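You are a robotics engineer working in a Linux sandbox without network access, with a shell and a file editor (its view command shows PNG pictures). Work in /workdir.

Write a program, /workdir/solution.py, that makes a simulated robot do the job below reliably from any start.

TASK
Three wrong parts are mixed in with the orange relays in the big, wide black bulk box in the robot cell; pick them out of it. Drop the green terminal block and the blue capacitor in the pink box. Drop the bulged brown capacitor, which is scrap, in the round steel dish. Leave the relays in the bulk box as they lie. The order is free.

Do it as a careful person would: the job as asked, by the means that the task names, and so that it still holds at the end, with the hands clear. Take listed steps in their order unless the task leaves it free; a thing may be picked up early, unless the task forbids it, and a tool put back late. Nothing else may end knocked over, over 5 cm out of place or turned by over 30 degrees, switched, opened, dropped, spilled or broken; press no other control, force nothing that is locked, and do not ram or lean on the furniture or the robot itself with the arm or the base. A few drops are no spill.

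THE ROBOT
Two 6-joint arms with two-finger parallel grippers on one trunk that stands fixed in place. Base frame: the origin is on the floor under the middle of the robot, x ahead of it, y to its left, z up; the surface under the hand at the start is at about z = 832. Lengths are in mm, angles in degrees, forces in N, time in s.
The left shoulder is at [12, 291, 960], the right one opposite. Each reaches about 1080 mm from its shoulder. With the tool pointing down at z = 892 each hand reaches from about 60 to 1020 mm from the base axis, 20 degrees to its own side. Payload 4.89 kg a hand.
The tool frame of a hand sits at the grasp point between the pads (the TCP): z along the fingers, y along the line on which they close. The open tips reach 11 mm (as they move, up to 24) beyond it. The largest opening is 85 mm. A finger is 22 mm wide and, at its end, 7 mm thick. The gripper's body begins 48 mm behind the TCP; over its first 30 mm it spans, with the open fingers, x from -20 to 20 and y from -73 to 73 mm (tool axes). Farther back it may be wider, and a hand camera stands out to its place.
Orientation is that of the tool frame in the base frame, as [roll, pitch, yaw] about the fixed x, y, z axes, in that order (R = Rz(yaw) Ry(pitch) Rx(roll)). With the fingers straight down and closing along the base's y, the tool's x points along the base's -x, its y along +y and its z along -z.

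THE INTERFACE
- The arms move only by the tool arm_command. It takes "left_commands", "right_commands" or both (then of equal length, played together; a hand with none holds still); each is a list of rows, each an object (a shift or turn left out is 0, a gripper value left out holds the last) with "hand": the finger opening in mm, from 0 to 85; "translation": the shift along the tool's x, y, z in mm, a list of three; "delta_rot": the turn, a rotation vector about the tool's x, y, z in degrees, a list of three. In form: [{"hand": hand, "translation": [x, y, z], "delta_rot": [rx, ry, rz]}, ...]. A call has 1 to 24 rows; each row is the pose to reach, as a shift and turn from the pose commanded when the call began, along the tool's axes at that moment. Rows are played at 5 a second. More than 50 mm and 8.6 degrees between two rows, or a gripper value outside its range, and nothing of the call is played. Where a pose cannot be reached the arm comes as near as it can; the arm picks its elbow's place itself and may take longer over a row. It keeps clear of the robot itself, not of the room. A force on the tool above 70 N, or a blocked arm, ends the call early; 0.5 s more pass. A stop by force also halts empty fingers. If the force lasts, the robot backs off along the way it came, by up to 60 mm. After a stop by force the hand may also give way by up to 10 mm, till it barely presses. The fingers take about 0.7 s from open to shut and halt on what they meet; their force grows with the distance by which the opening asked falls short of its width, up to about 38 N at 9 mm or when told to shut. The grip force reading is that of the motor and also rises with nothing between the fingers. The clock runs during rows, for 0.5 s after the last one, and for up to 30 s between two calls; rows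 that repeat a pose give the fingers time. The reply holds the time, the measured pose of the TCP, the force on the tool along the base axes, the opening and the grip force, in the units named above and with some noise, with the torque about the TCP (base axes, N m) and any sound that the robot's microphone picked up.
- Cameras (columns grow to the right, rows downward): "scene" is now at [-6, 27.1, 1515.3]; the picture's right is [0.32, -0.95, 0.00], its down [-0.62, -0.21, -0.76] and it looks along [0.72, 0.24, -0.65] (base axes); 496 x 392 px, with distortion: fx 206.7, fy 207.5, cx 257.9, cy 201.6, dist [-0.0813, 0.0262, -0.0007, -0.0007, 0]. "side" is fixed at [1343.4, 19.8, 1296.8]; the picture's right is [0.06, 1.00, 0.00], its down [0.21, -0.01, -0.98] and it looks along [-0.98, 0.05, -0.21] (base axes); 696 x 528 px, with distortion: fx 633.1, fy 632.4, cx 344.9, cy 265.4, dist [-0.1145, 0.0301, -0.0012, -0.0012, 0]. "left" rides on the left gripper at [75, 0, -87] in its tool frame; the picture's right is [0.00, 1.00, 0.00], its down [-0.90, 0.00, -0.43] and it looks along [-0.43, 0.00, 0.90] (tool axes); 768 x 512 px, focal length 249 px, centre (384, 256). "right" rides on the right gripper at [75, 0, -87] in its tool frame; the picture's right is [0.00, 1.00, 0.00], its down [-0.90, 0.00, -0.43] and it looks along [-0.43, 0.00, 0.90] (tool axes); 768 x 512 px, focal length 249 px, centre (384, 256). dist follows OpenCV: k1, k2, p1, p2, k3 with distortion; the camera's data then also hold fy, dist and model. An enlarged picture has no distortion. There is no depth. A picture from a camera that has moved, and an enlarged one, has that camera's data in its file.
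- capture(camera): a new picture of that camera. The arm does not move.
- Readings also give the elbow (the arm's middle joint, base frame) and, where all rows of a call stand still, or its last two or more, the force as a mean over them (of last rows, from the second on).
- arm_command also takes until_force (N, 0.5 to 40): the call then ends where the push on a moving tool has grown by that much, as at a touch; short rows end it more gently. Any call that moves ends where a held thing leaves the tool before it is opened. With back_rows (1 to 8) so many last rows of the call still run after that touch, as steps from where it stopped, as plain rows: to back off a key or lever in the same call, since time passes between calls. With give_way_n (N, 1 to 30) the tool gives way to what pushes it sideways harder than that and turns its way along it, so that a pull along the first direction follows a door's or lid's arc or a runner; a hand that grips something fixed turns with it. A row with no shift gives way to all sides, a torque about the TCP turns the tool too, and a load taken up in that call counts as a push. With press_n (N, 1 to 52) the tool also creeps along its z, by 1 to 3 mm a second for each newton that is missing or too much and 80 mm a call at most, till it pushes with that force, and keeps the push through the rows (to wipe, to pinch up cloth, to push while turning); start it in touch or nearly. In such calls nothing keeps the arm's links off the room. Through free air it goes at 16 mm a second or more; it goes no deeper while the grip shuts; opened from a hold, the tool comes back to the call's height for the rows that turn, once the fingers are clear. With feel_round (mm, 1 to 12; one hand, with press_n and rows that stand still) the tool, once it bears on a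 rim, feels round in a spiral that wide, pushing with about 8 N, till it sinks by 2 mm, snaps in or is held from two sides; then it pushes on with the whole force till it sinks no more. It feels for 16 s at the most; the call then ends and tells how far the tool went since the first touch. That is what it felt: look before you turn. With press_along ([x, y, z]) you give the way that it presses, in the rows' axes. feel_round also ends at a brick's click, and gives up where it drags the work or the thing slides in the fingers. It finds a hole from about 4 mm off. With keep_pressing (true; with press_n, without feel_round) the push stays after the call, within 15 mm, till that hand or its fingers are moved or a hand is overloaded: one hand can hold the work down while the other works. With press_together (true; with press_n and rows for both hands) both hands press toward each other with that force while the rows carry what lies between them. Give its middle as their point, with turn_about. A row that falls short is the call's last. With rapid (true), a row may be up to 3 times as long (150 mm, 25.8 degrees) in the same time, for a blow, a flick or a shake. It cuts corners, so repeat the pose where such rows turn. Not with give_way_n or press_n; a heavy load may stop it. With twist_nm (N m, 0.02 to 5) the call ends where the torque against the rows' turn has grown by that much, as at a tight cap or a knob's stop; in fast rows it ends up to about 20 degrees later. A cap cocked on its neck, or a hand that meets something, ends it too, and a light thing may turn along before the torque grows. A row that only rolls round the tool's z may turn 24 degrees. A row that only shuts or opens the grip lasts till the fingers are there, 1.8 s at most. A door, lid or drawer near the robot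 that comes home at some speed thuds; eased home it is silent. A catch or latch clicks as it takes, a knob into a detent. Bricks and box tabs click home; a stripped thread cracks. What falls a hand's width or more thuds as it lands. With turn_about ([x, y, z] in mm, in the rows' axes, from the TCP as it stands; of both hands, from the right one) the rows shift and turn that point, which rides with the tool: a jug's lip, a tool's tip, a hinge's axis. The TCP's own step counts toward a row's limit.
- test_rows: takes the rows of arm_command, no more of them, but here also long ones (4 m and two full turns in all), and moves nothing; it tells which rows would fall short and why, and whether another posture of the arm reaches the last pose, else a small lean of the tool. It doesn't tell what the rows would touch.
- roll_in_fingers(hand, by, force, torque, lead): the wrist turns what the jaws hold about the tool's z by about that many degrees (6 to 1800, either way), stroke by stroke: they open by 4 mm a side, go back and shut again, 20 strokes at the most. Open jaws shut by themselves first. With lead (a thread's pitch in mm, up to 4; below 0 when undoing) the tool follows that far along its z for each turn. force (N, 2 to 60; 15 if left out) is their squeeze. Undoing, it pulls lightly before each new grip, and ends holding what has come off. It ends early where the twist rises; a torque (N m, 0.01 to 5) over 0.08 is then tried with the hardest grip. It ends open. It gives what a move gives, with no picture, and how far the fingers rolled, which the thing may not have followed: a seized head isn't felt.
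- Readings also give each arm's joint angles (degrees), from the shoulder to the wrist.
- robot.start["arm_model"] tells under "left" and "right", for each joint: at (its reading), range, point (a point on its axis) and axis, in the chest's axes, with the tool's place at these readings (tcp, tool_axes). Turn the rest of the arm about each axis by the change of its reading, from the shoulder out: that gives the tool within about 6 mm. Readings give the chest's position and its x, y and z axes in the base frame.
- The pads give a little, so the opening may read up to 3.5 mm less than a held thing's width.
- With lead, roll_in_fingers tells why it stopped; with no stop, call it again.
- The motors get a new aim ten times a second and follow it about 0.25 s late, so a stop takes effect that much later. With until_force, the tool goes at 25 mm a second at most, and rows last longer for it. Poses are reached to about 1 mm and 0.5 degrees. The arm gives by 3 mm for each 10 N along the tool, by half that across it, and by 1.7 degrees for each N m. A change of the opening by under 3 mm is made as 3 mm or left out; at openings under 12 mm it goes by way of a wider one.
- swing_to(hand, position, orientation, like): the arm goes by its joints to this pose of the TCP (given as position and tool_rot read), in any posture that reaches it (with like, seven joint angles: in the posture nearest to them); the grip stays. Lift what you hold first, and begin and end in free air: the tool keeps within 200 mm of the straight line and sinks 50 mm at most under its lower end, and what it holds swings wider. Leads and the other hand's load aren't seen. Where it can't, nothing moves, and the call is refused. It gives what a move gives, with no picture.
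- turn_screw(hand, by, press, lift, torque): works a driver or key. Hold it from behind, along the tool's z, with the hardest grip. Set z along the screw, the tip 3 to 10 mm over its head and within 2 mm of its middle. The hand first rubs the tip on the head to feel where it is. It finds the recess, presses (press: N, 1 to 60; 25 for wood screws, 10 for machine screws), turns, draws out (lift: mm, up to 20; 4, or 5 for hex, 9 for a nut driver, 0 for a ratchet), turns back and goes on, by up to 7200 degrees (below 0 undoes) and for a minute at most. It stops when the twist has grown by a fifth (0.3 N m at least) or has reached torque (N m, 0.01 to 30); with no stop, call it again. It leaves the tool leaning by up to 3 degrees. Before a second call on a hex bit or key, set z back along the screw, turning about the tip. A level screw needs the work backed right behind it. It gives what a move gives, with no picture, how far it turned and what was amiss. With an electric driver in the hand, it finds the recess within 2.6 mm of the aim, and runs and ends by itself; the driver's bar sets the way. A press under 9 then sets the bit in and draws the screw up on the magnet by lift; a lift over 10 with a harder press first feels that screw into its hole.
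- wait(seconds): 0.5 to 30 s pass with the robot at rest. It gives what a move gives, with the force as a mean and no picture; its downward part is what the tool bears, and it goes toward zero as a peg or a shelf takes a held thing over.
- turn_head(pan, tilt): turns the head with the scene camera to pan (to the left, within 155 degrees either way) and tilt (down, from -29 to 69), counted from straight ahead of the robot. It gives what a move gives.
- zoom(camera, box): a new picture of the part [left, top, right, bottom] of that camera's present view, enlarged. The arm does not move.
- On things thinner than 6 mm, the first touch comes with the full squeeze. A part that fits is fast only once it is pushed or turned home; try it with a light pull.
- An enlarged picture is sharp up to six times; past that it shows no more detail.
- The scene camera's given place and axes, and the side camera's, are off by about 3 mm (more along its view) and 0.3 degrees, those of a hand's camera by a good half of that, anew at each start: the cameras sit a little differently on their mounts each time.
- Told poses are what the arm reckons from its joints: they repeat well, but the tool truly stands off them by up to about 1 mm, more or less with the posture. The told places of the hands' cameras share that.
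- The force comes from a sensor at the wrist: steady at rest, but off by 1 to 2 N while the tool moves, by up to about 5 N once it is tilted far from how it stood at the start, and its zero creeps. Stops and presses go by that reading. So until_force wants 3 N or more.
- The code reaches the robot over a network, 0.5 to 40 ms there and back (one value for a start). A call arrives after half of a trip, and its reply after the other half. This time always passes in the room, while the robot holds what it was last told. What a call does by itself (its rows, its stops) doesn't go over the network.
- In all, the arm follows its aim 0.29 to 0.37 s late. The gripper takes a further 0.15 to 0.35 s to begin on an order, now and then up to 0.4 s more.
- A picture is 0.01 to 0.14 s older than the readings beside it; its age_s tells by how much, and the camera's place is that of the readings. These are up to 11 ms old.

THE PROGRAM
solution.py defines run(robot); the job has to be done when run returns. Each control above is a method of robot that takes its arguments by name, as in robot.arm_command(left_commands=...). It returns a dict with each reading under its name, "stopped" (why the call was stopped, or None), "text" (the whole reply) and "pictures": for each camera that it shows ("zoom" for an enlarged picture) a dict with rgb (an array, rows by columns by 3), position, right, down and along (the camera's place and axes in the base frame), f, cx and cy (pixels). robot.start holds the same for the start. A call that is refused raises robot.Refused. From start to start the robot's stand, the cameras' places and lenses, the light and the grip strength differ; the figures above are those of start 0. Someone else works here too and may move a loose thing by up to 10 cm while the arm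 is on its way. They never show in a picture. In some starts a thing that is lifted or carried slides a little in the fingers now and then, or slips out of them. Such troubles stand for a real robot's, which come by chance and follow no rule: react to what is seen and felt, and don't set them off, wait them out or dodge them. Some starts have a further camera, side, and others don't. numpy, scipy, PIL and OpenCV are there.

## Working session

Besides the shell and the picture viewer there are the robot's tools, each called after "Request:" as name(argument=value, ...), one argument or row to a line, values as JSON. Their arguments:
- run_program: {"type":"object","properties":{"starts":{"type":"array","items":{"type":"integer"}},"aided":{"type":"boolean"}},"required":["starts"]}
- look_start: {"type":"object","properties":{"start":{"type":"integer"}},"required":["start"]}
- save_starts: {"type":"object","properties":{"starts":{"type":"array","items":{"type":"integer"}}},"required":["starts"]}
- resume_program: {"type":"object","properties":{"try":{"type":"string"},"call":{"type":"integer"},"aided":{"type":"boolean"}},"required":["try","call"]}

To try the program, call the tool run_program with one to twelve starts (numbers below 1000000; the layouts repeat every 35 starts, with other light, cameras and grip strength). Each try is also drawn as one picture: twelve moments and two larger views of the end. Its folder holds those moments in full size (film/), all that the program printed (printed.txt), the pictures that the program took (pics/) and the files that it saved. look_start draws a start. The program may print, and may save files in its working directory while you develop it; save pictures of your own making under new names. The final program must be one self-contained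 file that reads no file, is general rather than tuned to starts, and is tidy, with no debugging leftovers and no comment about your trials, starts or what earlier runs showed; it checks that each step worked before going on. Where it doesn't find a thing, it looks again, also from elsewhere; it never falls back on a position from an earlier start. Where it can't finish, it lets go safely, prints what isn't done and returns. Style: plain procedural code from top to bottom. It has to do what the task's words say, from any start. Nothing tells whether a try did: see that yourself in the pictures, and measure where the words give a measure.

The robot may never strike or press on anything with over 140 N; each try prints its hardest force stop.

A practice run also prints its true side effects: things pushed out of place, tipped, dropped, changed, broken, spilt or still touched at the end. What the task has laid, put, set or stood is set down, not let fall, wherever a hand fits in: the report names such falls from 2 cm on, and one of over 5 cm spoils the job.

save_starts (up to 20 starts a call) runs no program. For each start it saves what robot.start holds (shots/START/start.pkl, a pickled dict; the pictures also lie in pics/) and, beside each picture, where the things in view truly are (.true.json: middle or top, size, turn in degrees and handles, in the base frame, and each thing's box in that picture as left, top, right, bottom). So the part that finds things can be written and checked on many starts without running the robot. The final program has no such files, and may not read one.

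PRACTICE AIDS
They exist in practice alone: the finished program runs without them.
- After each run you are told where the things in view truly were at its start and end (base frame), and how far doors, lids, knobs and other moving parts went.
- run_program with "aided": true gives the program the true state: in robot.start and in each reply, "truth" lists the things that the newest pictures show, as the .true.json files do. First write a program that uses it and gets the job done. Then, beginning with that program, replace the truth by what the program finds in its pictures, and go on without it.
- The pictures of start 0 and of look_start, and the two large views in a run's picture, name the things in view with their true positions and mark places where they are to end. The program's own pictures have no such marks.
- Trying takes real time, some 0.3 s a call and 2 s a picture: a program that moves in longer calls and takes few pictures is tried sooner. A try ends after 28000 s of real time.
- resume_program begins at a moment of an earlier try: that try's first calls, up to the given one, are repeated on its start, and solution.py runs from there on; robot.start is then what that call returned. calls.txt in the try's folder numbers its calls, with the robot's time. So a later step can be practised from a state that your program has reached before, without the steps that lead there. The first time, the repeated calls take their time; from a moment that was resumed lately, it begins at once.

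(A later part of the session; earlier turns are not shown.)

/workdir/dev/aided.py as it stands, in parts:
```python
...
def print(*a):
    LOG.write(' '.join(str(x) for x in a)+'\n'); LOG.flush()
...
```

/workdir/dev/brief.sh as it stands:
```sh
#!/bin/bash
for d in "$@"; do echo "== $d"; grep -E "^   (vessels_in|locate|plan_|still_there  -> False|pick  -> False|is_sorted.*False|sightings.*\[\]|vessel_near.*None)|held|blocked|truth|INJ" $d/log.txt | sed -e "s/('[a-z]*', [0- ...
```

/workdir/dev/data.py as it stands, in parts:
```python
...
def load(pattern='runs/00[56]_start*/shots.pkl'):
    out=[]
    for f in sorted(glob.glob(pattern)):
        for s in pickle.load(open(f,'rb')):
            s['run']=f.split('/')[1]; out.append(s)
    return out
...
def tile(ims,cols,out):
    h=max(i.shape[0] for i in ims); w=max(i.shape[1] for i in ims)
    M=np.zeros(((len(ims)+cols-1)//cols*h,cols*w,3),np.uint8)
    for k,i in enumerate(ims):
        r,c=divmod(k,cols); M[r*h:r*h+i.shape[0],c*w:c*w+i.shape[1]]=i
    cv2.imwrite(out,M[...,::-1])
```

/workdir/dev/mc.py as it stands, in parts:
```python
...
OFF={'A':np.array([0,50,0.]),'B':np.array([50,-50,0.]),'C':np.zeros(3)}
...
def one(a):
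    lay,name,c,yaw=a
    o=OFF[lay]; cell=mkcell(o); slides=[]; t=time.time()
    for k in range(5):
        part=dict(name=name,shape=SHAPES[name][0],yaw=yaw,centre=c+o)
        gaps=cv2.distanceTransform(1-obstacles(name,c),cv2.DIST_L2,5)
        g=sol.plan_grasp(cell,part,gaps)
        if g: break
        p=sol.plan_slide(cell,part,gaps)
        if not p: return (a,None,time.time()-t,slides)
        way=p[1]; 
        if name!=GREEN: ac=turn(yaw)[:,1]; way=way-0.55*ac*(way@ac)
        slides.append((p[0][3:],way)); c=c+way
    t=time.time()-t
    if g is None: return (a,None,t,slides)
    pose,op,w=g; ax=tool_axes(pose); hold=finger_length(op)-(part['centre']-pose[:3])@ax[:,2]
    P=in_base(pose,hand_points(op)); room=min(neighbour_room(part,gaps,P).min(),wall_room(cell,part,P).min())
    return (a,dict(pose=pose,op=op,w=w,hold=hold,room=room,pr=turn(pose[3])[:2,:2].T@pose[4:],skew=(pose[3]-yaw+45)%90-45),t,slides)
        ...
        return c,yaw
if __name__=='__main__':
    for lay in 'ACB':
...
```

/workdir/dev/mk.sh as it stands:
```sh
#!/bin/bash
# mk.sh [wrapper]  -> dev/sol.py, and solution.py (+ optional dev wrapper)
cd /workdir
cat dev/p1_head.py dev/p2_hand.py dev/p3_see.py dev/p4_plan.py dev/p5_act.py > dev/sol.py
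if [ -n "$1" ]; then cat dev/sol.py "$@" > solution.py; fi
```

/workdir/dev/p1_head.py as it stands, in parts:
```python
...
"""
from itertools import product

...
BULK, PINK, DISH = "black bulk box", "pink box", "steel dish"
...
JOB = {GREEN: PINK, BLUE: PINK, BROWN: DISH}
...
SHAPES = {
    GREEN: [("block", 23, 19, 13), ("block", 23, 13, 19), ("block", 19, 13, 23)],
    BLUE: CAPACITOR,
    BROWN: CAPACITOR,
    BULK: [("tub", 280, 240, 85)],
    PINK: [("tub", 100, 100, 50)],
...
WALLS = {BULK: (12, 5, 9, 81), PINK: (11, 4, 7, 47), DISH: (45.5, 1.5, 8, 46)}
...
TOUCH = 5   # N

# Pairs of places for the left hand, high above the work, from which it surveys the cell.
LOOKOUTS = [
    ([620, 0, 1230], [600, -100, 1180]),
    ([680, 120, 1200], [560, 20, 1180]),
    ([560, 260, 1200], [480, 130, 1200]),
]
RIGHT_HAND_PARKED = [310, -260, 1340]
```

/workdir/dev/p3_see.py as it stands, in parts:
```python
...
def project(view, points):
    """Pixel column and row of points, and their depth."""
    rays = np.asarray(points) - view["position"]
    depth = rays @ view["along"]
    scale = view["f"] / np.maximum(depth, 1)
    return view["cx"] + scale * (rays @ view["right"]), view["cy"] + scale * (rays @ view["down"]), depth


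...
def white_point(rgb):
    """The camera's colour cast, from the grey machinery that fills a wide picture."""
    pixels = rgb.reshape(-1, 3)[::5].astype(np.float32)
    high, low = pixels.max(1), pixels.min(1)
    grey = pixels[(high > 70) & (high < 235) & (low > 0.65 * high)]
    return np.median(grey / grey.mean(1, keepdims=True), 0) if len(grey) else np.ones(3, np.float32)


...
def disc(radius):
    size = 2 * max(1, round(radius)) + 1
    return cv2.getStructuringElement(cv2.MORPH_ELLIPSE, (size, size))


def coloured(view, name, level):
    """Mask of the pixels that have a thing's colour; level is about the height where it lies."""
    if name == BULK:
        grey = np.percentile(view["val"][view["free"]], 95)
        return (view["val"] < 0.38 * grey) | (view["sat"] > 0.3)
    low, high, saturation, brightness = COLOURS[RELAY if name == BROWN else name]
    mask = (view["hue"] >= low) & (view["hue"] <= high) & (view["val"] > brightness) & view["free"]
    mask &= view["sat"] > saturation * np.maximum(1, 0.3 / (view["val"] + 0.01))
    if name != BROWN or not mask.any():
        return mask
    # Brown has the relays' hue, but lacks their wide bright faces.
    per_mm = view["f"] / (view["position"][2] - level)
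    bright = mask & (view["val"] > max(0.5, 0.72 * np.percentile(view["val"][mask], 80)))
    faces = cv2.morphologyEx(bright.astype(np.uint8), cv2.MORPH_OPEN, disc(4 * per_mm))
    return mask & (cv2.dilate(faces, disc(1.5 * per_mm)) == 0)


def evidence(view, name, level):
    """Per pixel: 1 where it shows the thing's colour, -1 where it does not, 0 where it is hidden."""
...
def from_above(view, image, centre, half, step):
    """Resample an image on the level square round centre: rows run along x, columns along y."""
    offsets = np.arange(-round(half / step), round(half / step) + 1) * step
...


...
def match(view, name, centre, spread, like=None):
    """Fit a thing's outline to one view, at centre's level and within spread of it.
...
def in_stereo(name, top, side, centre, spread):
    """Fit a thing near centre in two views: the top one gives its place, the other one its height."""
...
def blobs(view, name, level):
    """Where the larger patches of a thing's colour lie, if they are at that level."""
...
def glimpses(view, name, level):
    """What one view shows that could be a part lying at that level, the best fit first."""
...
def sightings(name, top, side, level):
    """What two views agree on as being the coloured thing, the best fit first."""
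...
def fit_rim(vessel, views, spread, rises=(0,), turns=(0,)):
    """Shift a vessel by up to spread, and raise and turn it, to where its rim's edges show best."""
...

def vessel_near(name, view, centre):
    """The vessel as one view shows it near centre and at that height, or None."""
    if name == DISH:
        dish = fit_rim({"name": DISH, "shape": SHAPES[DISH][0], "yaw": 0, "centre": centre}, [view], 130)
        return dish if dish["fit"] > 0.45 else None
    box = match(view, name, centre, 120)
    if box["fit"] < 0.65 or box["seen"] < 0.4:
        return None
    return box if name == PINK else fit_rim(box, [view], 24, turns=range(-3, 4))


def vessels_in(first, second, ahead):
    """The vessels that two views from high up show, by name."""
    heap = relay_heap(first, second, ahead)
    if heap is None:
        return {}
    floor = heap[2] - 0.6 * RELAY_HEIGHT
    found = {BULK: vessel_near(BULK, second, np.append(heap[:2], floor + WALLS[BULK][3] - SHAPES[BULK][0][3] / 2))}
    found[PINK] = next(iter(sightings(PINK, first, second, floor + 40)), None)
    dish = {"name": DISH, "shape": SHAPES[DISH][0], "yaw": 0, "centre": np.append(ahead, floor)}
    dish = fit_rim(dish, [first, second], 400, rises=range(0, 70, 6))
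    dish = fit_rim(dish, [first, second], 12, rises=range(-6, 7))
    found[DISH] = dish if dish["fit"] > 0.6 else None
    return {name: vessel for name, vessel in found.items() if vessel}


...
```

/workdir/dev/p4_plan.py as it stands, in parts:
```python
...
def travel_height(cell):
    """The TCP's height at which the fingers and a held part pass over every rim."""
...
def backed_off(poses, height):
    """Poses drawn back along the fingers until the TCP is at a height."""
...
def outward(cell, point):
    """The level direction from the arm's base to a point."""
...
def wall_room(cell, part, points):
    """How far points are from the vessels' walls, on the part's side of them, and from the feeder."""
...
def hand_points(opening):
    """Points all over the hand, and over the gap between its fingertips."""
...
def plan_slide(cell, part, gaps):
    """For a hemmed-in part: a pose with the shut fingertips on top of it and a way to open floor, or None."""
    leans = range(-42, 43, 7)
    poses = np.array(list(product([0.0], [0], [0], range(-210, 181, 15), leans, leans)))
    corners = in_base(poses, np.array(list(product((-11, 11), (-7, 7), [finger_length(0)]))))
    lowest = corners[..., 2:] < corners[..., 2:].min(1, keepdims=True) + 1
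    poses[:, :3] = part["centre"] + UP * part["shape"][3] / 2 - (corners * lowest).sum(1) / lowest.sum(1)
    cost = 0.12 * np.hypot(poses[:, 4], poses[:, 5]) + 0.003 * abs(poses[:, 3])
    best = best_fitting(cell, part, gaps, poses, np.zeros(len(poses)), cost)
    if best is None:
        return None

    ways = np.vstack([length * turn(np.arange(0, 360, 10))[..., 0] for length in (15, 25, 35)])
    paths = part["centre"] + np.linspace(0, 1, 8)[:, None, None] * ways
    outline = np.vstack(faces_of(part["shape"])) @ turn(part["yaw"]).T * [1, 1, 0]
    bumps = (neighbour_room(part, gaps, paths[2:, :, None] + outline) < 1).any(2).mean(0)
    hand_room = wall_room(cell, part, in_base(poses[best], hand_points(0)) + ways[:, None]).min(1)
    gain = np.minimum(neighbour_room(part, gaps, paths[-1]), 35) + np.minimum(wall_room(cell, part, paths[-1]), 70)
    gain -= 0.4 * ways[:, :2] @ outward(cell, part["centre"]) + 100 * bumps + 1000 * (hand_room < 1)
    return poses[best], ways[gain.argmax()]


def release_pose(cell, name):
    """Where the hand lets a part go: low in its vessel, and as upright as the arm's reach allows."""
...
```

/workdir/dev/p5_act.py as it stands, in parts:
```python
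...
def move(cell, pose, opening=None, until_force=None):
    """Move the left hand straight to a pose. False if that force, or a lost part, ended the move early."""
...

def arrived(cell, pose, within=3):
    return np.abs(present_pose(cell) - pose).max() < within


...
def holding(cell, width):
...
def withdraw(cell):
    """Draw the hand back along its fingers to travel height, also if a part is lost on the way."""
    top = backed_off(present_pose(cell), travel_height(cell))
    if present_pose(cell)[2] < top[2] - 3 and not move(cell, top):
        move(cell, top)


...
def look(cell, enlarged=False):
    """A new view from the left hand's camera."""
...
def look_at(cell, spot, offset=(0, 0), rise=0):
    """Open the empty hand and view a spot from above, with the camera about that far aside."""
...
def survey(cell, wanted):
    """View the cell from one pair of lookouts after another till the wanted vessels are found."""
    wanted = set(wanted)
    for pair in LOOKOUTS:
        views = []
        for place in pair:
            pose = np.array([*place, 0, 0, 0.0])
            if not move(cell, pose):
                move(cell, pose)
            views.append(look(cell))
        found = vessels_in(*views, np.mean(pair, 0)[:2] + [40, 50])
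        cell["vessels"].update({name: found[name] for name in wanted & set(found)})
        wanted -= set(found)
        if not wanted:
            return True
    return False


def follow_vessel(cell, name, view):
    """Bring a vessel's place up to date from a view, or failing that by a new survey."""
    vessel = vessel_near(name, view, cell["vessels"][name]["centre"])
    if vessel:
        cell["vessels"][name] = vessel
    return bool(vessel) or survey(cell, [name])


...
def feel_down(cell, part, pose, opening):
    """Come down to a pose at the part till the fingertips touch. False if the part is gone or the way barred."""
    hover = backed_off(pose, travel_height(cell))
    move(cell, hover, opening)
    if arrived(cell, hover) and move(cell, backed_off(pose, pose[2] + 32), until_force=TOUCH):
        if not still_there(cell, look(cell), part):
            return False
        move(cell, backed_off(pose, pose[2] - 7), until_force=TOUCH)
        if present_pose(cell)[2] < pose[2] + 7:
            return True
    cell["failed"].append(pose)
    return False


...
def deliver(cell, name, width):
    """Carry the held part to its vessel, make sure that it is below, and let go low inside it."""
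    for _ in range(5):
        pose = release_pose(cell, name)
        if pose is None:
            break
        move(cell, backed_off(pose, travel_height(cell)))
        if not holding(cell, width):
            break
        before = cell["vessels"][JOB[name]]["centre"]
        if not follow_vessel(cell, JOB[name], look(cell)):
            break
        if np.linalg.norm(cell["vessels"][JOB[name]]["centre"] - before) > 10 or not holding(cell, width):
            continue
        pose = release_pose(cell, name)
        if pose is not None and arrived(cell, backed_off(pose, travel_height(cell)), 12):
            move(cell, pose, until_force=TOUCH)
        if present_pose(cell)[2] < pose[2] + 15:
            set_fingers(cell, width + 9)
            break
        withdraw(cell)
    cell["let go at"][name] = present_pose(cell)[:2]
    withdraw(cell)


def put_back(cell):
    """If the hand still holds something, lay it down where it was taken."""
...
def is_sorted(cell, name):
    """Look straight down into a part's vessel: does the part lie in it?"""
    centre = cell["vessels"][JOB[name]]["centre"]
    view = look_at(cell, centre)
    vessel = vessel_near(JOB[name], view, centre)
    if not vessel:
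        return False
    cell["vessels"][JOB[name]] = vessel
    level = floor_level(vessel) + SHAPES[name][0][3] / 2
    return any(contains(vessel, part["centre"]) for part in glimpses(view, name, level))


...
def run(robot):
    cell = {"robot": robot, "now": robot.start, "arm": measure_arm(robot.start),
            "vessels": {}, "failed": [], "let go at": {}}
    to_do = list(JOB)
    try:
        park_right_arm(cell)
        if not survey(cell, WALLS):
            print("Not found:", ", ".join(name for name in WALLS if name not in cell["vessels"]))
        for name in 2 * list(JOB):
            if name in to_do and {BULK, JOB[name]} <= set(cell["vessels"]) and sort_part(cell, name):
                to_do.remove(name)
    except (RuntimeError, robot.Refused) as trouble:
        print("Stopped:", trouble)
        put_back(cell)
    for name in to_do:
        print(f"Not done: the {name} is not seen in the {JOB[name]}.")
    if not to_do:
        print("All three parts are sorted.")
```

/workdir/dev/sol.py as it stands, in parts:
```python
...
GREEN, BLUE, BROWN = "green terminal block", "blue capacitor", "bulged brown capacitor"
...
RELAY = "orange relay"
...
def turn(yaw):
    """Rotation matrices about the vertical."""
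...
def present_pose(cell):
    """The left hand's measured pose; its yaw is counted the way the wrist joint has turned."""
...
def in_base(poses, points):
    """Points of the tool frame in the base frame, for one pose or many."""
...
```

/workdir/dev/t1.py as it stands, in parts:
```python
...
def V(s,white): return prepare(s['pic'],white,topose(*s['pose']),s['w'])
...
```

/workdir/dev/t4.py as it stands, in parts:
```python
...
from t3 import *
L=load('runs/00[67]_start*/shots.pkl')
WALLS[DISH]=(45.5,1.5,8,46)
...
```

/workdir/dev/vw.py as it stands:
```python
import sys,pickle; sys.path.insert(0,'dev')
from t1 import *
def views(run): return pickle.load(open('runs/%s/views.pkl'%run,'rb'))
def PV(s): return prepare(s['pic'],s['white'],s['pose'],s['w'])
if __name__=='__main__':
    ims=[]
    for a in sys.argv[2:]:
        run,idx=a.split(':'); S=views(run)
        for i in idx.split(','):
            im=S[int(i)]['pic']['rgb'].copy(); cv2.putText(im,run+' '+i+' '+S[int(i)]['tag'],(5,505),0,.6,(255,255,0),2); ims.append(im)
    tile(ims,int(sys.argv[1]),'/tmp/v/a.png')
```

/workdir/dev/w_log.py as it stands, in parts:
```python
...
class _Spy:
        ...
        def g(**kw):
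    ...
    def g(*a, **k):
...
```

View /tmp/v/a.png

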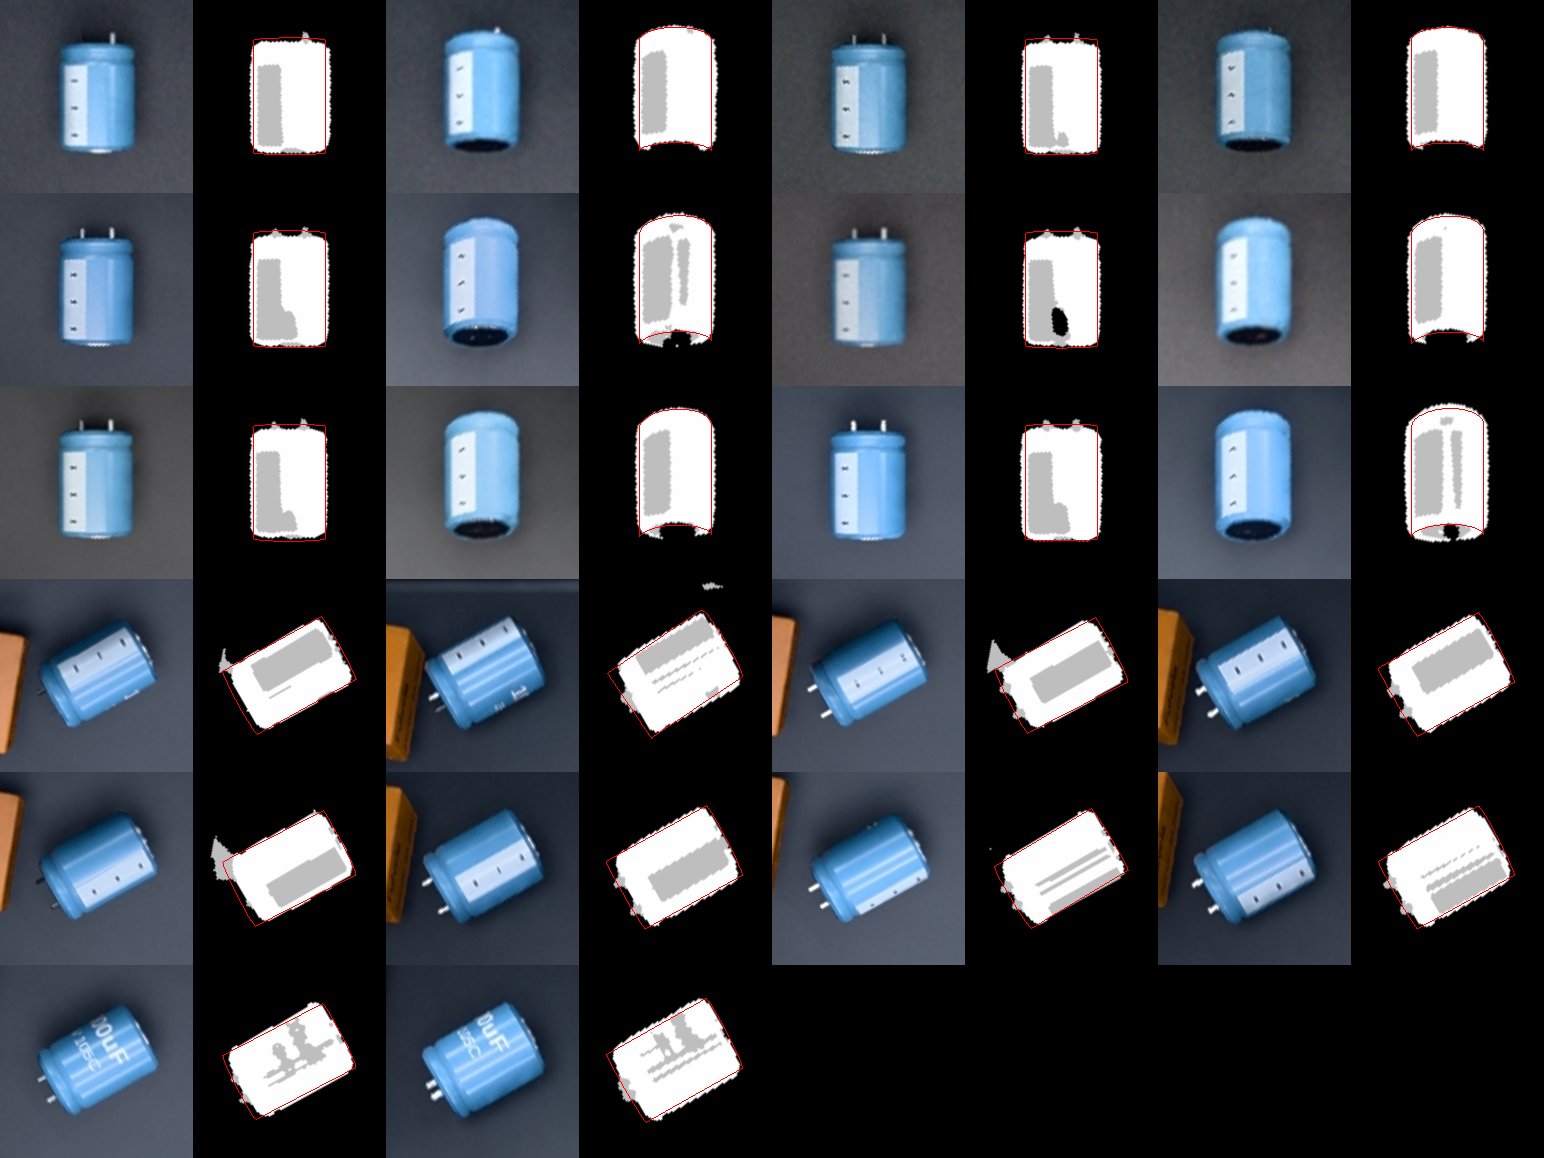

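```bash
cd /workdir && python3 - <<'EOF'
def sub(p,a,b):
    s=open(p).read(); assert s.count(a)==1,(p,a,s.count(a)); open(p,'w').write(s.replace(a,b))
sub('dev/p1_head.py','''# Pairs of places for the left hand, high above the work, from which it surveys the cell.
LOOKOUTS = [
    ([620, 0, 1230], [600, -100, 1180]),
    ([680, 120, 1200], [560, 20, 1180]),
    ([560, 260, 1200], [480, 130, 1200]),
]
''','''# Pairs of poses, high above the work, from which the left hand surveys the cell.
LOOKOUTS = [
    ([630, 50, 1240, 0, 18, 0], [630, -110, 1230, 0, 18, 0]),
    ([690, 200, 1220, 0, 20, 0], [690, 40, 1220, 0, 20, 0]),
    ([540, 100, 1240, 0, 10, 0], [540, -80, 1240, 0, 10, 0]),
]
''')
sub('dev/p3_see.py','''def vessel_near(name, view, centre):
    """The vessel as one view shows it near centre and at that height, or None."""
    if name == DISH:
        dish = fit_rim({"name": DISH, "shape": SHAPES[DISH][0], "yaw": 0, "centre": centre}, [view], 130)
        return dish if dish["fit"] > 0.45 else None
    box = match(view, name, centre, 120)
    if box["fit"] < 0.65 or box["seen"] < 0.4:
        return None
    return box if name == PINK else fit_rim(box, [view], 24, turns=range(-3, 4))
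''','''def seen_again(vessel, view):
    """A vessel as a new view shows it, near its last place and at the same height, or None."""
    name = vessel["name"]
    if name != DISH:
        vessel = match(view, name, vessel["centre"], 120, like=vessel if name == BULK else None)
        if vessel["fit"] < 0.65 or vessel["seen"] < 0.4:
            return None
    if name == BULK:
        vessel = fit_rim(vessel, [view], 24, turns=range(-3, 4))
    if name == DISH:
        vessel = fit_rim(vessel, [view], 130)
    return vessel if vessel["fit"] > 0.42 else None
''')
sub('dev/p3_see.py','''    found = {BULK: vessel_near(BULK, second, np.append(heap[:2], floor + WALLS[BULK][3] - SHAPES[BULK][0][3] / 2))}
    found[PINK] = next(iter(sightings(PINK, first, second, floor + 40)), None)
    dish = {"name": DISH, "shape": SHAPES[DISH][0], "yaw": 0, "centre": np.append(ahead, floor)}
    dish = fit_rim(dish, [first, second], 400, rises=range(0, 70, 6))
    dish = fit_rim(dish, [first, second], 12, rises=range(-6, 7))
    found[DISH] = dish if dish["fit"] > 0.6 else None
    return {name: vessel for name, vessel in found.items() if vessel}
''','''    box = match(second, BULK, np.append(heap[:2], floor + WALLS[BULK][3] - SHAPES[BULK][0][3] / 2), 120)
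    # The bulk box is nearly square; its rim tells which way round it stands.
    box = fit_rim(box, [second], 45, turns=[*range(-3, 4), *range(87, 94)])
    dish = {"name": DISH, "shape": SHAPES[DISH][0], "yaw": 0, "centre": np.append(ahead, floor)}
    dish = fit_rim(dish, [first, second], 400, rises=range(0, 70, 6))
    dish = fit_rim(dish, [first, second], 12, rises=range(-6, 7))
    found = [box, dish, *sightings(PINK, first, second, floor + 40)[:1]]
    return {vessel["name"]: vessel for vessel in found if vessel["fit"] > 0.55}
''')
sub('dev/p5_act.py','''        for place in pair:
            pose = np.array([*place, 0, 0, 0.0])
            if not move(cell, pose):
                move(cell, pose)
            views.append(look(cell))
        found = vessels_in(*views, np.mean(pair, 0)[:2] + [40, 50])
''','''        for pose in np.array(pair, float):
            travel(cell, pose)
            views.append(look(cell))
        found = vessels_in(*views, np.mean(pair, 0)[:2] + [70, 30])
''')
sub('dev/p5_act.py','''def arrived(cell''','''def travel(cell, pose):
    """Move to a pose, also if a held part is lost on the way."""
    if not move(cell, pose):
        move(cell, pose)


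def arrived(cell''')
sub('dev/p5_act.py','''    """Draw the hand back along its fingers to travel height, also if a part is lost on the way."""
    top = backed_off(present_pose(cell), travel_height(cell))
    if present_pose(cell)[2] < top[2] - 3 and not move(cell, top):
        move(cell, top)
''','''    """Draw the hand back along its fingers to travel height."""
    if present_pose(cell)[2] < travel_height(cell) - 3:
        travel(cell, backed_off(present_pose(cell), travel_height(cell)))
''')
sub('dev/p5_act.py','''    vessel = vessel_near(name, view, cell["vessels"][name]["centre"])
''','''    vessel = seen_again(cell["vessels"][name], view)
''')
sub('dev/p5_act.py','''    centre = cell["vessels"][JOB[name]]["centre"]
    view = look_at(cell, centre)
    vessel = vessel_near(JOB[name], view, centre)
''','''    view = look_at(cell, cell["vessels"][JOB[name]]["centre"])
    vessel = seen_again(cell["vessels"][JOB[name]], view)
''')
sub('dev/p5_act.py','''        if not holding(cell, width):
            break
        before = cell["vessels"][JOB[name]]["centre"]
        if not follow_vessel(cell, JOB[name], look(cell)):
            break
        if np.linalg.norm(cell["vessels"][JOB[name]]["centre"] - before) > 10 or not holding(cell, width):
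            continue
        pose = release_pose(cell, name)
        if pose is not None and arrived(cell, backed_off(pose, travel_height(cell)), 12):
            move(cell, pose, until_force=TOUCH)
        if present_pose(cell)[2] < pose[2] + 15:
''','''        if not holding(cell, width) or not follow_vessel(cell, JOB[name], look(cell)):
            break
        pose = release_pose(cell, name)
        if pose is None or not arrived(cell, backed_off(pose, travel_height(cell)), 12):
            continue
        move(cell, pose, until_force=TOUCH)
        if present_pose(cell)[2] < pose[2] + 15:
''')
sub('dev/p5_act.py','pose[2] + 7:','pose[2] + 8.5:')
sub('dev/p5_act.py','''        print("Stopped:", trouble)
        put_back(cell)
''','''        print("Stopped:", trouble)
        if cell["vessels"]:
            with suppress(RuntimeError, robot.Refused):
                put_back(cell)
''')
sub('dev/p1_head.py','from itertools','from contextlib import suppress\nfrom itertools')
sub('dev/p4_plan.py','''    paths = part["centre"] + np.linspace(0, 1, 8)[:, None, None] * ways
''','''    # A roller turns under the fingertips: it lags behind them, so they begin a little behind its crest.
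    across = turn(part["yaw"])[:, 1]
    rolled = np.outer(ways @ across, across) * (part["shape"][0] == "roller")
    starts = -0.12 * rolled
    paths = part["centre"] + np.linspace(0, 1, 8)[:, None, None] * (ways - 0.6 * rolled)
''')
sub('dev/p4_plan.py','''    hand_room = wall_room(cell, part, in_base(poses[best], hand_points(0)) + ways[:, None]).min(1)
''','''    hand = in_base(poses[best], hand_points(0))
    hand_room = wall_room(cell, part, hand + np.array([starts, ways])[:, :, None]).min((0, 2))
''')
sub('dev/p4_plan.py','''    gain -= 0.4 * ways[:, :2] @ outward(cell, part["centre"]) + 100 * bumps + 1000 * (hand_room < 1)
    return poses[best], ways[gain.argmax()]
''','''    gain -= 0.4 * paths[-1, :, :2] @ outward(cell, part["centre"]) + 100 * bumps + 1000 * (hand_room < 1)
    way = gain.argmax()
    return poses[best] + [*starts[way], 0, 0, 0], ways[way] - starts[way]
''')
sub('dev/w_log.py','vessel_near','seen_again')
sub('dev/brief.sh','vessel_near','seen_again')
sub('dev/brief.sh','$d/log.txt |','$d/log.txt | grep -v "truth white\\|truth narrow" |')
sub('dev/mc.py','way=way-0.55*ac*(way@ac)','way=way-0.7*ac*(way@ac)')
sub('dev/mc.py','range(5)','range(7)')
EOF
dev/mk.sh dev/w_log.py
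cat > dev/t11.py <<'EOF'
# decoys: every match for every blob in stored views, true vs other
import sys; sys.path.insert(0,'dev')
from vw import *
from multiprocessing import Pool
def one(run):
    out=[]; S=views(run.split('/')[-1])
    for j,s in enumerate(S):
        if s['tag']=='look_at<locate' and S[j-1]['tag']=='look_at<locate' and (j+1==len(S) or S[j+1]['tag']!='look_at<locate'):
            top,side=PV(s),PV(S[j-1])
            for name in JOB:
                t=[t for t in s['truth'] if t['name']==name][0]
                for point in blobs(top,name,949):
                    if np.linalg.norm(point[:2]-t['centre'][:2])<14: continue
                    th=in_stereo(name,top,side,point,14)
                    if np.linalg.norm(th['centre'][:2]-t['centre'][:2])>14: out.append((round(th['fit'],2),round(th['seen'],2),run[5:],j,name[:5],th['centre']))
        if s['tag']=='look_at<likely_spots':
            v=PV(s)
            for name in JOB:
                t=[t for t in s['truth'] if t['name']==name][0]
                for th in glimpses(v,name,949):
                    if np.linalg.norm(th['centre'][:2]-t['centre'][:2])>20: out.append((round(th['fit'],2),-1,run[5:],j,name[:5],th['centre']))
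    return out
with Pool(2) as p: R=sum(p.map(one,sys.argv[1:],1),[])
print('stereo'); [print(r) for r in sorted([r for r in R if r[1]>=0],key=lambda r:-r[0])[:10]]
print('glimpse'); [print(r) for r in sorted([r for r in R if r[1]<0],key=lambda r:-r[0])[:10]]
EOF
python3 dev/t11.py runs/008_* runs/011_*
```

```text
stereo
(np.float64(0.75), np.float64(0.94), '011_start1', 18, 'bulge', array([ 639. , -135.8,  915.6]))
(np.float64(0.73), np.float64(0.81), '011_start1', 12, 'bulge', array([ 643.8, -148.1,  957.6]))
(np.float64(0.73), np.float64(0.87), '011_start14', 16, 'bulge', array([ 640.2, -145.6,  950.6]))
(np.float64(0.71), np.float64(1.0), '008_start0', 10, 'bulge', array([596.9, -42.2, 946.9]))
(np.float64(0.71), np.float64(1.0), '008_start1', 16, 'bulge', array([ 642.6, -140.5,  930.6]))
(np.float64(0.71), np.float64(0.93), '011_start14', 22, 'bulge', array([ 638.1, -134.4,  913.1]))
(np.float64(0.7), np.float64(1.0), '011_start14', 10, 'bulge', array([ 638.8, -139.9,  943.3]))
(np.float64(0.68), np.float64(0.99), '008_start0', 10, 'bulge', array([ 830.7, -180.4,  939.6]))
(np.float64(0.68), np.float64(1.0), '008_start0', 20, 'bulge', array([597.1, -42.7, 947.2]))
(np.float64(0.68), np.float64(1.0), '011_start14', 10, 'bulge', array([ 644.6, -139.4,  950.9]))
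glimpse
(np.float64(0.76), -1, '011_start19', 8, 'bulge', array([590.6, -96.4, 949. ]))
(np.float64(0.76), -1, '011_start8', 2, 'blue ', array([1073.3,  -93.6,  949. ]))
(np.float64(0.75), -1, '011_start19', 14, 'bulge', array([590.2, -96.5, 949. ]))
(np.float64(0.74), -1, '011_start1', 16, 'bulge', array([ 640.6, -145.3,  949. ]))
(np.float64(0.73), -1, '011_start19', 2, 'bulge', array([590.6, -95.8, 949. ]))
(np.float64(0.72), -1, '011_start1', 10, 'bulge', array([ 640.5, -145.7,  949. ]))
(np.float64(0.68), -1, '011_start8', 24, 'bulge', array([587.5, -95.4, 949. ]))
(np.float64(0.66), -1, '011_start14', 14, 'bulge', array([ 639.6, -145.6,  949. ]))
(np.float64(0.66), -1, '011_start8', 28, 'bulge', array([587.8, -94.9, 949. ]))
(np.float64(0.65), -1, '011_start8', 2, 'bulge', array([587.7, -95.7, 949. ]))
```

```bash
cd /workdir && timeout 560 python3 dev/mc.py 30 2>&1 | tail -30
```

```text
A green pose [680.  -70.  963.2  90.    0.    0. ] op 32.0 w 19 hold 6.5 room 17.0 pr [0. 0.] skew 0.0 []
A blue  pose [ 634.  -110.   963.2    0.     0.     0. ] op 32.0 w 18 hold 9.0 room 21.0 pr [0. 0.] skew 0.0 []
A bulge pose [ 684.  -135.   963.2    0.     0.     0. ] op 32.0 w 18 hold 9.0 room 15.8 pr [0. 0.] skew 0.0 []
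C green pose [ 680. -120.  963.  -90.    0.    0.] op 34.0 w 19 hold 6.5 room 17.0 pr [0. 0.] skew 0.0 []
C blue  pose [ 634.  -160.   963.2    0.     0.     0. ] op 32.0 w 18 hold 9.0 room 21.0 pr [0. 0.] skew 0.0 []
C bulge pose [ 690.7 -185.   964.9    0.    12.     0. ] op 32.0 w 18 hold 7.9 room 7.2 pr [12.  0.] skew 0.0 []
B green pose [ 730.3 -171.3  964.3  102.     2.5  -11.7] op 38.0 w 19 hold 5.4 room 9.1 pr [-12.  -0.] skew 12.0 []
B blue  pose [ 685.7 -210.   964.9 -180.    12.     0. ] op 32.0 w 18 hold 7.9 room 9.7 pr [-12.   0.] skew 0.0 []
B bulge pose [ 737.1 -235.   965.6 -180.    24.     0. ] op 32.0 w 18 hold 7.2 room 8.8 pr [-24.   0.] skew 0.0 []
A green none 0/30 slides [20 10] hold<4: 5 room<3: 9 tight 4 ends 14 t max 5.5
A blue  none 0/30 slides [21  9] hold<4: 3 room<3: 1 tight 2 ends 7 t max 9.7
A bulge none 0/30 slides [29  0  1] hold<4: 0 room<3: 4 tight 3 ends 5 t max 6.2
C green none 0/30 slides [22  7  1] hold<4: 6 room<3: 5 tight 4 ends 18 t max 8.0
C blue  none 0/30 slides [23  7] hold<4: 0 room<3: 0 tight 1 ends 12 t max 7.0
C bulge none 0/30 slides [29  1] hold<4: 0 room<3: 0 tight 1 ends 8 t max 5.0
B green none 0/30 slides [ 7 21  1  1] hold<4: 5 room<3: 12 tight 6 ends 14 t max 5.8
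B blue  none 0/30 slides [18 11  1] hold<4: 3 room<3: 2 tight 2 ends 10 t max 10.1
B bulge none 0/30 slides [23  7] hold<4: 3 room<3: 1 tight 1 ends 10 t max 3.1
```

```bash
cd /workdir && cat > dev/t12.py <<'EOF'
import sys; sys.path.insert(0,'dev')
from vw import *
ims=[]
for run,j,c in [('011_start1',18,(645,-143)),('011_start1',12,(645,-143)),('011_start14',16,(645,-143)),('008_start0',10,(596,-42)),('008_start0',10,(805,-179)),('011_start19',8,(595,-93)),('011_start19',14,(595,-93)),('011_start1',16,(645,-143)),('011_start8',2,(595,-93)),
    ('011_start19',16,(689,-185)),('011_start19',14,(689,-185)),('011_start1',18,(739,-235))]:
    v=PV(views(run)[j]); c=np.array([*c,949.])
    im=from_above(v,v['rgb'],c,32,1/3).copy(); e=from_above(v,evidence(v,BROWN,949),c,32,1/3)
    cv2.putText(im,run+' %d'%j,(2,12),0,.45,(255,255,0),1)
    ims+=[im,np.dstack([np.uint8(127+127*e)]*3)]
    m=from_above(v,np.float32(coloured(v,RELAY,949)),c,14,1/3)>.9
    print(run,j,*['%s %s'%(k,np.percentile(from_above(v,v[k],c,14,1/3)[m],[10,50,90]).round(2).tolist()) for k in ('hue','sat','val')],'ref %.2f'%np.percentile(v['val'][coloured(v,RELAY,949)],80))
tile(ims,8,'/tmp/v/a.png')
EOF
python3 dev/t12.py | sed -E 's/([0-9]\.[0-9]{2})[0-9]+/\1/g'
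```

```text
011_start1 18 hue [25.42, 28.97, 30.38] sat [0.79, 0.94, 0.99] val [0.24, 0.64, 0.76] ref 1.04
011_start1 12 hue [26.07, 27.69, 28.49] sat [0.81, 0.87, 0.91] val [0.29, 0.69, 0.78] ref 1.06
011_start14 16 hue [26.2, 27.6, 28.44] sat [0.8, 0.85, 0.91] val [0.29, 0.63, 0.73] ref 0.95
008_start0 10 hue [26.42, 29.28, 29.81] sat [0.85, 0.92, 0.94] val [0.28, 0.58, 0.64] ref 0.96
008_start0 10 hue [24.66, 29.56, 31.1] sat [0.67, 0.9, 0.98] val [0.63, 0.68, 0.88] ref 0.96
011_start19 8 hue [23.42, 25.05, 25.79] sat [0.7, 0.76, 0.82] val [0.29, 0.62, 0.72] ref 0.95
011_start19 14 hue [23.41, 25.09, 25.93] sat [0.7, 0.76, 0.82] val [0.29, 0.6, 0.7] ref 0.91
011_start1 16 hue [23.46, 25.77, 26.68] sat [0.71, 0.78, 0.82] val [0.34, 0.71, 0.8] ref 1.04
011_start8 2 hue [24.83, 26.36, 27.11] sat [0.73, 0.79, 0.83] val [0.38, 0.79, 0.91] ref 1.11
011_start19 16 hue [21.53, 23.06, 24.17] sat [0.37, 0.53, 0.62] val [0.41, 0.59, 0.74] ref 0.99
011_start19 14 hue [21.09, 23.0, 24.07] sat [0.4, 0.59, 0.7] val [0.28, 0.39, 0.49] ref 0.91
011_start1 18 hue [21.04, 24.33, 26.21] sat [0.43, 0.68, 0.8] val [0.28, 0.4, 0.52] ref 1.04
```

View /tmp/v/a.png

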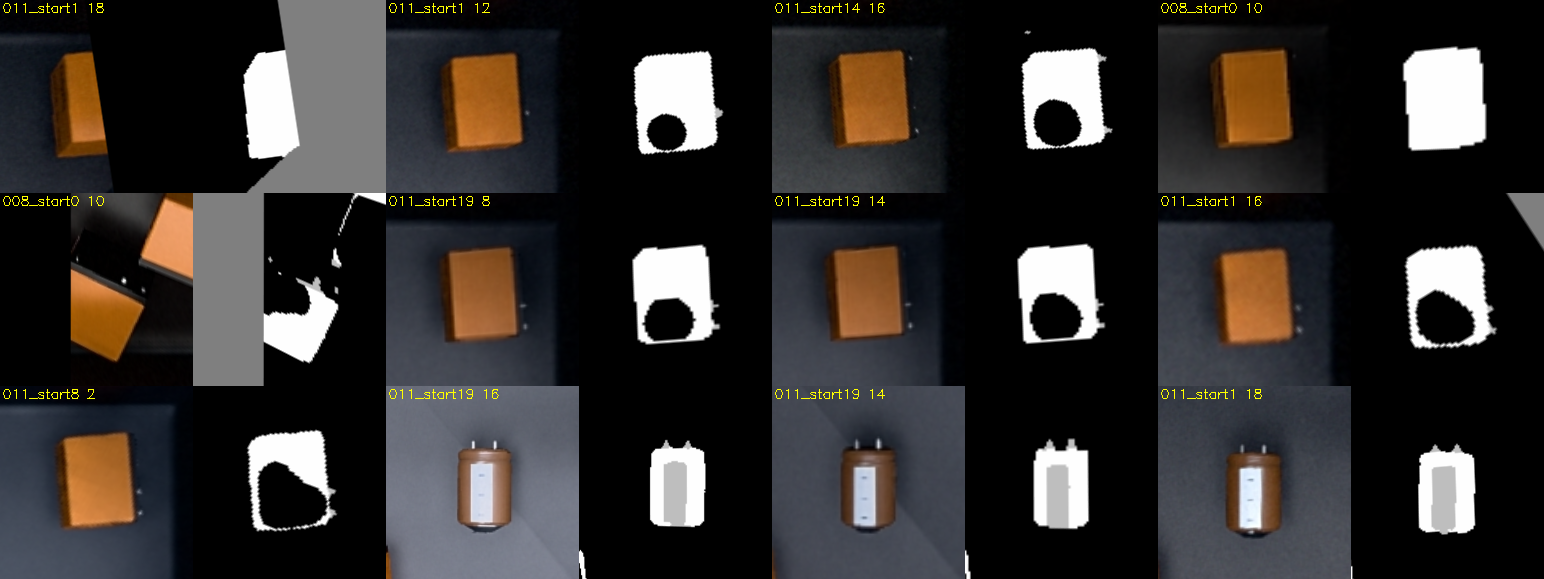

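```bash
cd /workdir && cat > dev/t13.py <<'EOF'
import sys; sys.path.insert(0,'dev')
from vw import *
from mc import rel,OFF
from multiprocessing import Pool
def allviews(run):
    import os
    if os.path.exists(run+'/views.pkl'):
        for j,s in enumerate(views(run.split('/')[-1])): yield j,s,PV(s)
    elif os.path.exists(run+'/shots.pkl'):
        L=pickle.load(open(run+'/shots.pkl','rb')); w=white_point(L[0]['pic']['rgb'])
        for j,s in enumerate(L):
            try: yield j,s,V(s,w)
            except Exception as e: pass
def one(run):
    out=[]; o=None
    for j,s,v in allviews(run):
        T={t['name']:t for t in s['truth']}
        if o is None and DISH in T: o=np.array(T[DISH]['centre'])-[620,50,969]
        if o is None or BROWN not in T or v['position'][2]>1300 or v['f']<300: continue
        m=coloured(v,RELAY,949); ch=v['val']*v['sat']; ref=np.percentile(ch[m],75) if m.any() else 0
        def stat(c,r,q):
            u,w,_=project(v,np.array(c,float)); 
            if not(30<u<738 and 30<w<482): return None
            if from_above(v,np.float32(v['free']),np.array(c,float),r,1).min()<1: return None
            mm=from_above(v,np.float32(m),np.array(c,float),r,.5)>.9
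            if mm.mean()<(.2 if q>50 else .95): return None
            return np.percentile(from_above(v,ch,np.array(c,float),r,.5)[mm],q)
        b=stat(T[BROWN]['centre'],7,75)
        if b: out.append(('b',b,ref,run[5:],j,T[BROWN]['centre']))
        for t in rel:
            r=stat(np.array(t['centre'])+o+[0,0,8],7,10)
            if r: out.append(('r',r,ref,run[5:],j,t['centre']))
    return out
if __name__=='__main__':
    with Pool(2) as p: R=sum(p.map(one,sorted(glob.glob('runs/0*')),1),[])
    pickle.dump(R,open('/tmp/ch.pkl','wb'))
    B=[r for r in R if r[0]=='b']; Rr=[r for r in R if r[0]=='r']; print(len(B),len(Rr))
    im=np.full((700,900,3),255,np.uint8)
    for r in R: cv2.circle(im,(int(r[2]*1000),700-int(r[1]*700)),2,(0,0,200) if r[0]=='b' else (0,140,255),-1)
    for k in range(1,10): cv2.line(im,(k*100,0),(k*100,700),(200,200,200)); cv2.line(im,(0,k*70),(900,k*70),(200,200,200)); cv2.putText(im,'.%d'%k,(k*100,695),0,.5,0); cv2.putText(im,'.%d'%k,(2,700-k*70),0,.5,0)
    cv2.imwrite('/tmp/v/a.png',im)
EOF
timeout 570 python3 dev/t13.py
```

```text
120 869
```

View /tmp/v/a.png

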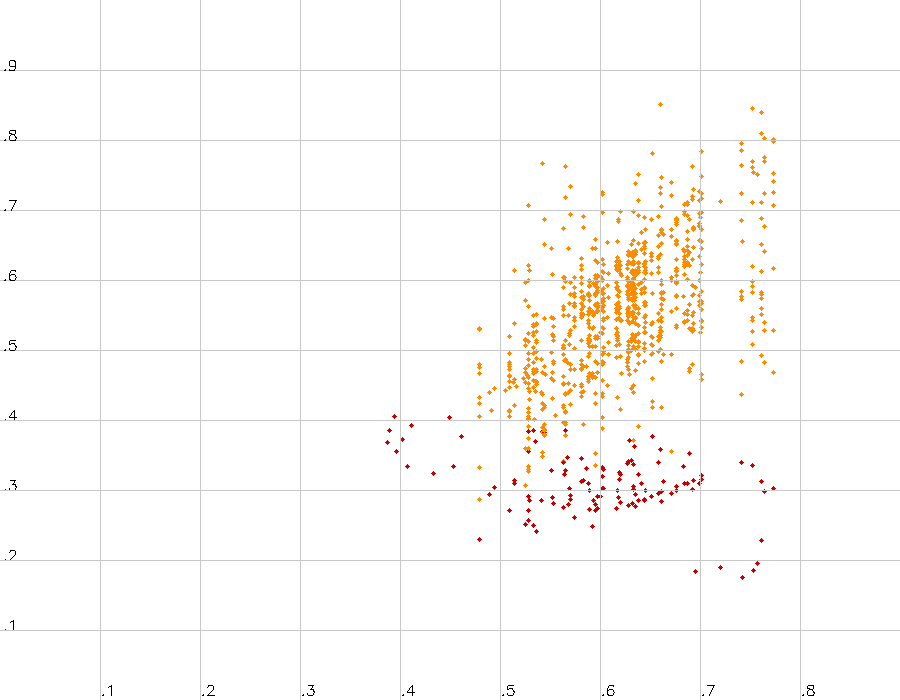

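```bash
cd /workdir && python3 - <<'EOF'
def sub(p,a,b):
    s=open(p).read(); assert s.count(a)==1,(p,a,s.count(a)); open(p,'w').write(s.replace(a,b))
sub('dev/p3_see.py','''    # Brown has the relays' hue, but lacks their wide bright faces.
    per_mm = view["f"] / (view["position"][2] - level)
    bright = mask & (view["val"] > max(0.5, 0.72 * np.percentile(view["val"][mask], 80)))
    faces = cv2.morphologyEx(bright.astype(np.uint8), cv2.MORPH_OPEN, disc(4 * per_mm))
''','''    # Brown has the relays' hue, but lacks their wide faces, which are bright or strong in colour.
    per_mm = view["f"] / (view["position"][2] - level)
    bright = view["val"] > max(0.5, 0.72 * np.percentile(view["val"][mask], 80))
    strong = view["val"] * view["sat"] > 0.42
    faces = cv2.morphologyEx(np.uint8(mask & (bright | strong)), cv2.MORPH_OPEN, disc(4 * per_mm))
''')
EOF
dev/mk.sh dev/w_log.py; python3 dev/t11.py runs/008_* runs/011_* | sed 's/np.float64//g'
cat > dev/t14.py <<'EOF'
# true brown's fit in every stored enlarged view
import sys; sys.path.insert(0,'dev')
from t13 import *
def one(run):
    out=[]
    for j,s,v in allviews(run):
        T={t['name']:t for t in s['truth']}
        if v['f']<300 or v['position'][2]>1300: continue
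        for name in JOB:
            if name not in T: continue
            c=np.array(T[name]['centre'],float); u,w,_=project(v,c)
            if not(30<u<738 and 30<w<482) or from_above(v,np.float32(v['free']),c,14,1).min()<1 or np.linalg.norm(c[:2]-v['position'][:2])>110: continue
            G=glimpses(v,name,c[2]); g=[x for x in G if np.linalg.norm(x['centre']-c)<10]; o=[x for x in G if np.linalg.norm(x['centre']-c)>20]
            out.append((name[:5],round(g[0]['fit'],2) if g else 0,round(o[0]['fit'],2) if o else 0,run[5:],j,s['tag'],c,o[0]['centre'] if o else ''))
    return out
with Pool(2) as p: R=sum(p.map(one,sorted(glob.glob(sys.argv[1] if sys.argv[1:] else 'runs/0*')),1),[])
for n in JOB:
    r=[x for x in R if x[0]==n[:5]]; print(n,len(r),np.percentile([x[1] for x in r],[5,25,50,75])*100)
    for x in sorted(r,key=lambda x:x[1])[:6]: print('   low',*x)
    for x in sorted(r,key=lambda x:-x[2])[:4]: print('   decoy',*x)
EOF
timeout 500 python3 dev/t14.py
```

```text
stereo
((0.5), (0.15), '008_start0', 4, 'bulge', array([ 655.8, -190.7,  959. ]))
((0.49), (0.69), '008_start1', 85, 'bulge', array([ 775. , -299.3,  960.4]))
((0.48), (0.99), '008_start1', 10, 'bulge', array([ 630.3, -324.4,  872. ]))
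((0.47), (0.59), '008_start1', 52, 'bulge', array([ 774.1, -298.4,  960.5]))
((0.46), (0.98), '008_start0', 20, 'bulge', array([ 786.9, -101.9,  938.6]))
((0.46), (1.0), '008_start1', 85, 'bulge', array([ 752.4, -298.7,  929.3]))
((0.45), (1.0), '008_start0', 4, 'bulge', array([ 791.4, -106.5,  926.8]))
((0.45), (1.0), '008_start1', 52, 'bulge', array([ 744.8, -296.3,  935.1]))
((0.45), (1.0), '011_start14', 16, 'bulge', array([ 630.6, -320.5,  881.2]))
((0.44), (0.99), '008_start0', 10, 'bulge', array([786.7, -95. , 940.5]))
glimpse
((0.76), -1, '011_start8', 2, 'blue ', array([1073.3,  -93.6,  949. ]))
((0.47), -1, '011_start25', 6, 'bulge', array([ 783.1, -253.3,  949. ]))
((0.46), -1, '011_start23', 8, 'bulge', array([ 781.8, -254.4,  949. ]))
((0.45), -1, '011_start14', 14, 'bulge', array([ 831.6, -302.5,  949. ]))
((0.45), -1, '011_start23', 8, 'bulge', array([ 748.3, -217.2,  949. ]))
((0.44), -1, '011_start14', 8, 'bulge', array([ 831.5, -301.9,  949. ]))
((0.43), -1, '011_start14', 8, 'bulge', array([ 832. , -301.3,  949. ]))
((0.43), -1, '011_start14', 14, 'bulge', array([ 794.3, -304.6,  949. ]))
((0.43), -1, '011_start19', 14, 'bulge', array([ 778.6, -252. ,  949. ]))
((0.43), -1, '011_start23', 8, 'bulge', array([ 742.9, -258.3,  949. ]))
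green terminal block 55 [82. 85. 90. 92.]
   low green 0.81 0 011_start23 13 look_at<is_sorted [769. 179. 972.] 
   low green 0.81 0 011_start8 33 look_at<is_sorted [791. 179. 970.] 
   low green 0.82 0 011_start14 13 look_at<is_sorted [826. 124. 972.] 
   low green 0.82 0 011_start14 19 look_at<is_sorted [826. 124. 972.] 
   low green 0.82 0 011_start8 7 look_at<is_sorted [773. 179. 972.] 
   low green 0.83 0 007_start25 9 zoom hover green terminal block [ 591. -128.  946.] 
   decoy green 0.94 0 007_start15 7 zoom hover green terminal block [ 680. -120.  946.] 
   decoy green 0.94 0 007_start16 7 zoom hover green terminal block [ 680. -120.  946.] 
   decoy green 0.93 0 007_start17 7 zoom hover green terminal block [ 680. -120.  946.] 
   decoy green 0.94 0 007_start18 7 zoom hover green terminal block [ 680. -120.  946.] 
blue capacitor 79 [80.6 90.  91.  92. ]
   low blue  0.75 0 011_start19 13 look_at<is_sorted [741. 177. 978.] 
   low blue  0.76 0 011_start14 19 look_at<is_sorted [798. 126. 977.] 
   low blue  0.77 0 011_start23 13 look_at<is_sorted [733. 173. 978.] 
   low blue  0.77 0 011_start25 17 look_at<is_sorted [737. 180. 978.] 
   low blue  0.81 0 011_start1 15 look_at<is_sorted [797. 127. 977.] 
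   low blue  0.85 0 011_start14 4 look_at<likely_spots [ 684. -210.  949.] 
   decoy blue  0.91 0.76 011_start8 2 look_at<likely_spots [ 634. -160.  949.] [1073.3  -93.6  949. ]
   decoy blue  0.91 0.62 011_start8 26 look_at<locate [ 609. -222.  949.] [ 311.6 -174.5  949. ]
   decoy blue  0.89 0 007_start15 12 zoom hover blue capacitor [ 634. -160.  949.] 
   decoy blue  0.91 0 007_start16 12 zoom hover blue capacitor [ 634. -160.  949.] 
bulged brown capacitor 97 [83.8 88.  90.  91. ]
   low bulge 0.69 0.57 011_start8 39 look_at<is_sorted [608.  54. 957.] [ 775.3 -175.9  957. ]
   low bulge 0.7 0.77 011_start19 19 look_at<is_sorted [610.  50. 957.] [ 801.2 -112.8  957. ]
   low bulge 0.75 0.48 011_start1 21 look_at<is_sorted [677.  -2. 957.] [ 809.4 -239.1  957. ]
   low bulge 0.83 0.61 011_start19 4 look_at<locate [ 689. -185.  949.] [ 780.9 -251.3  949. ]
   low bulge 0.83 0.48 011_start25 23 look_at<is_sorted [601.  57. 957.] [ 756.7 -183.7  957. ]
   low bulge 0.84 0.55 011_start23 19 look_at<is_sorted [600.  51. 957.] [ 773.6 -176.5  957. ]
   decoy bulge 0.89 0.98 007_start25 26 zoom hover bulged brown capacitor [ 689. -185.  949.] [ 774.2 -142.4  949. ]
   decoy bulge 0.88 0.96 007_start15 17 zoom hover bulged brown capacitor [ 689. -185.  949.] [ 775.6 -194.   949. ]
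   decoy bulge 0.9 0.96 011_start14 9 look_at<locate [ 739. -235.  949.] [ 776.6 -272.8  949. ]
   decoy bulge 0.92 0.95 007_start17 7 zoom hover green terminal block [ 689. -185.  949.] [ 746.8 -216.6  949. ]
```

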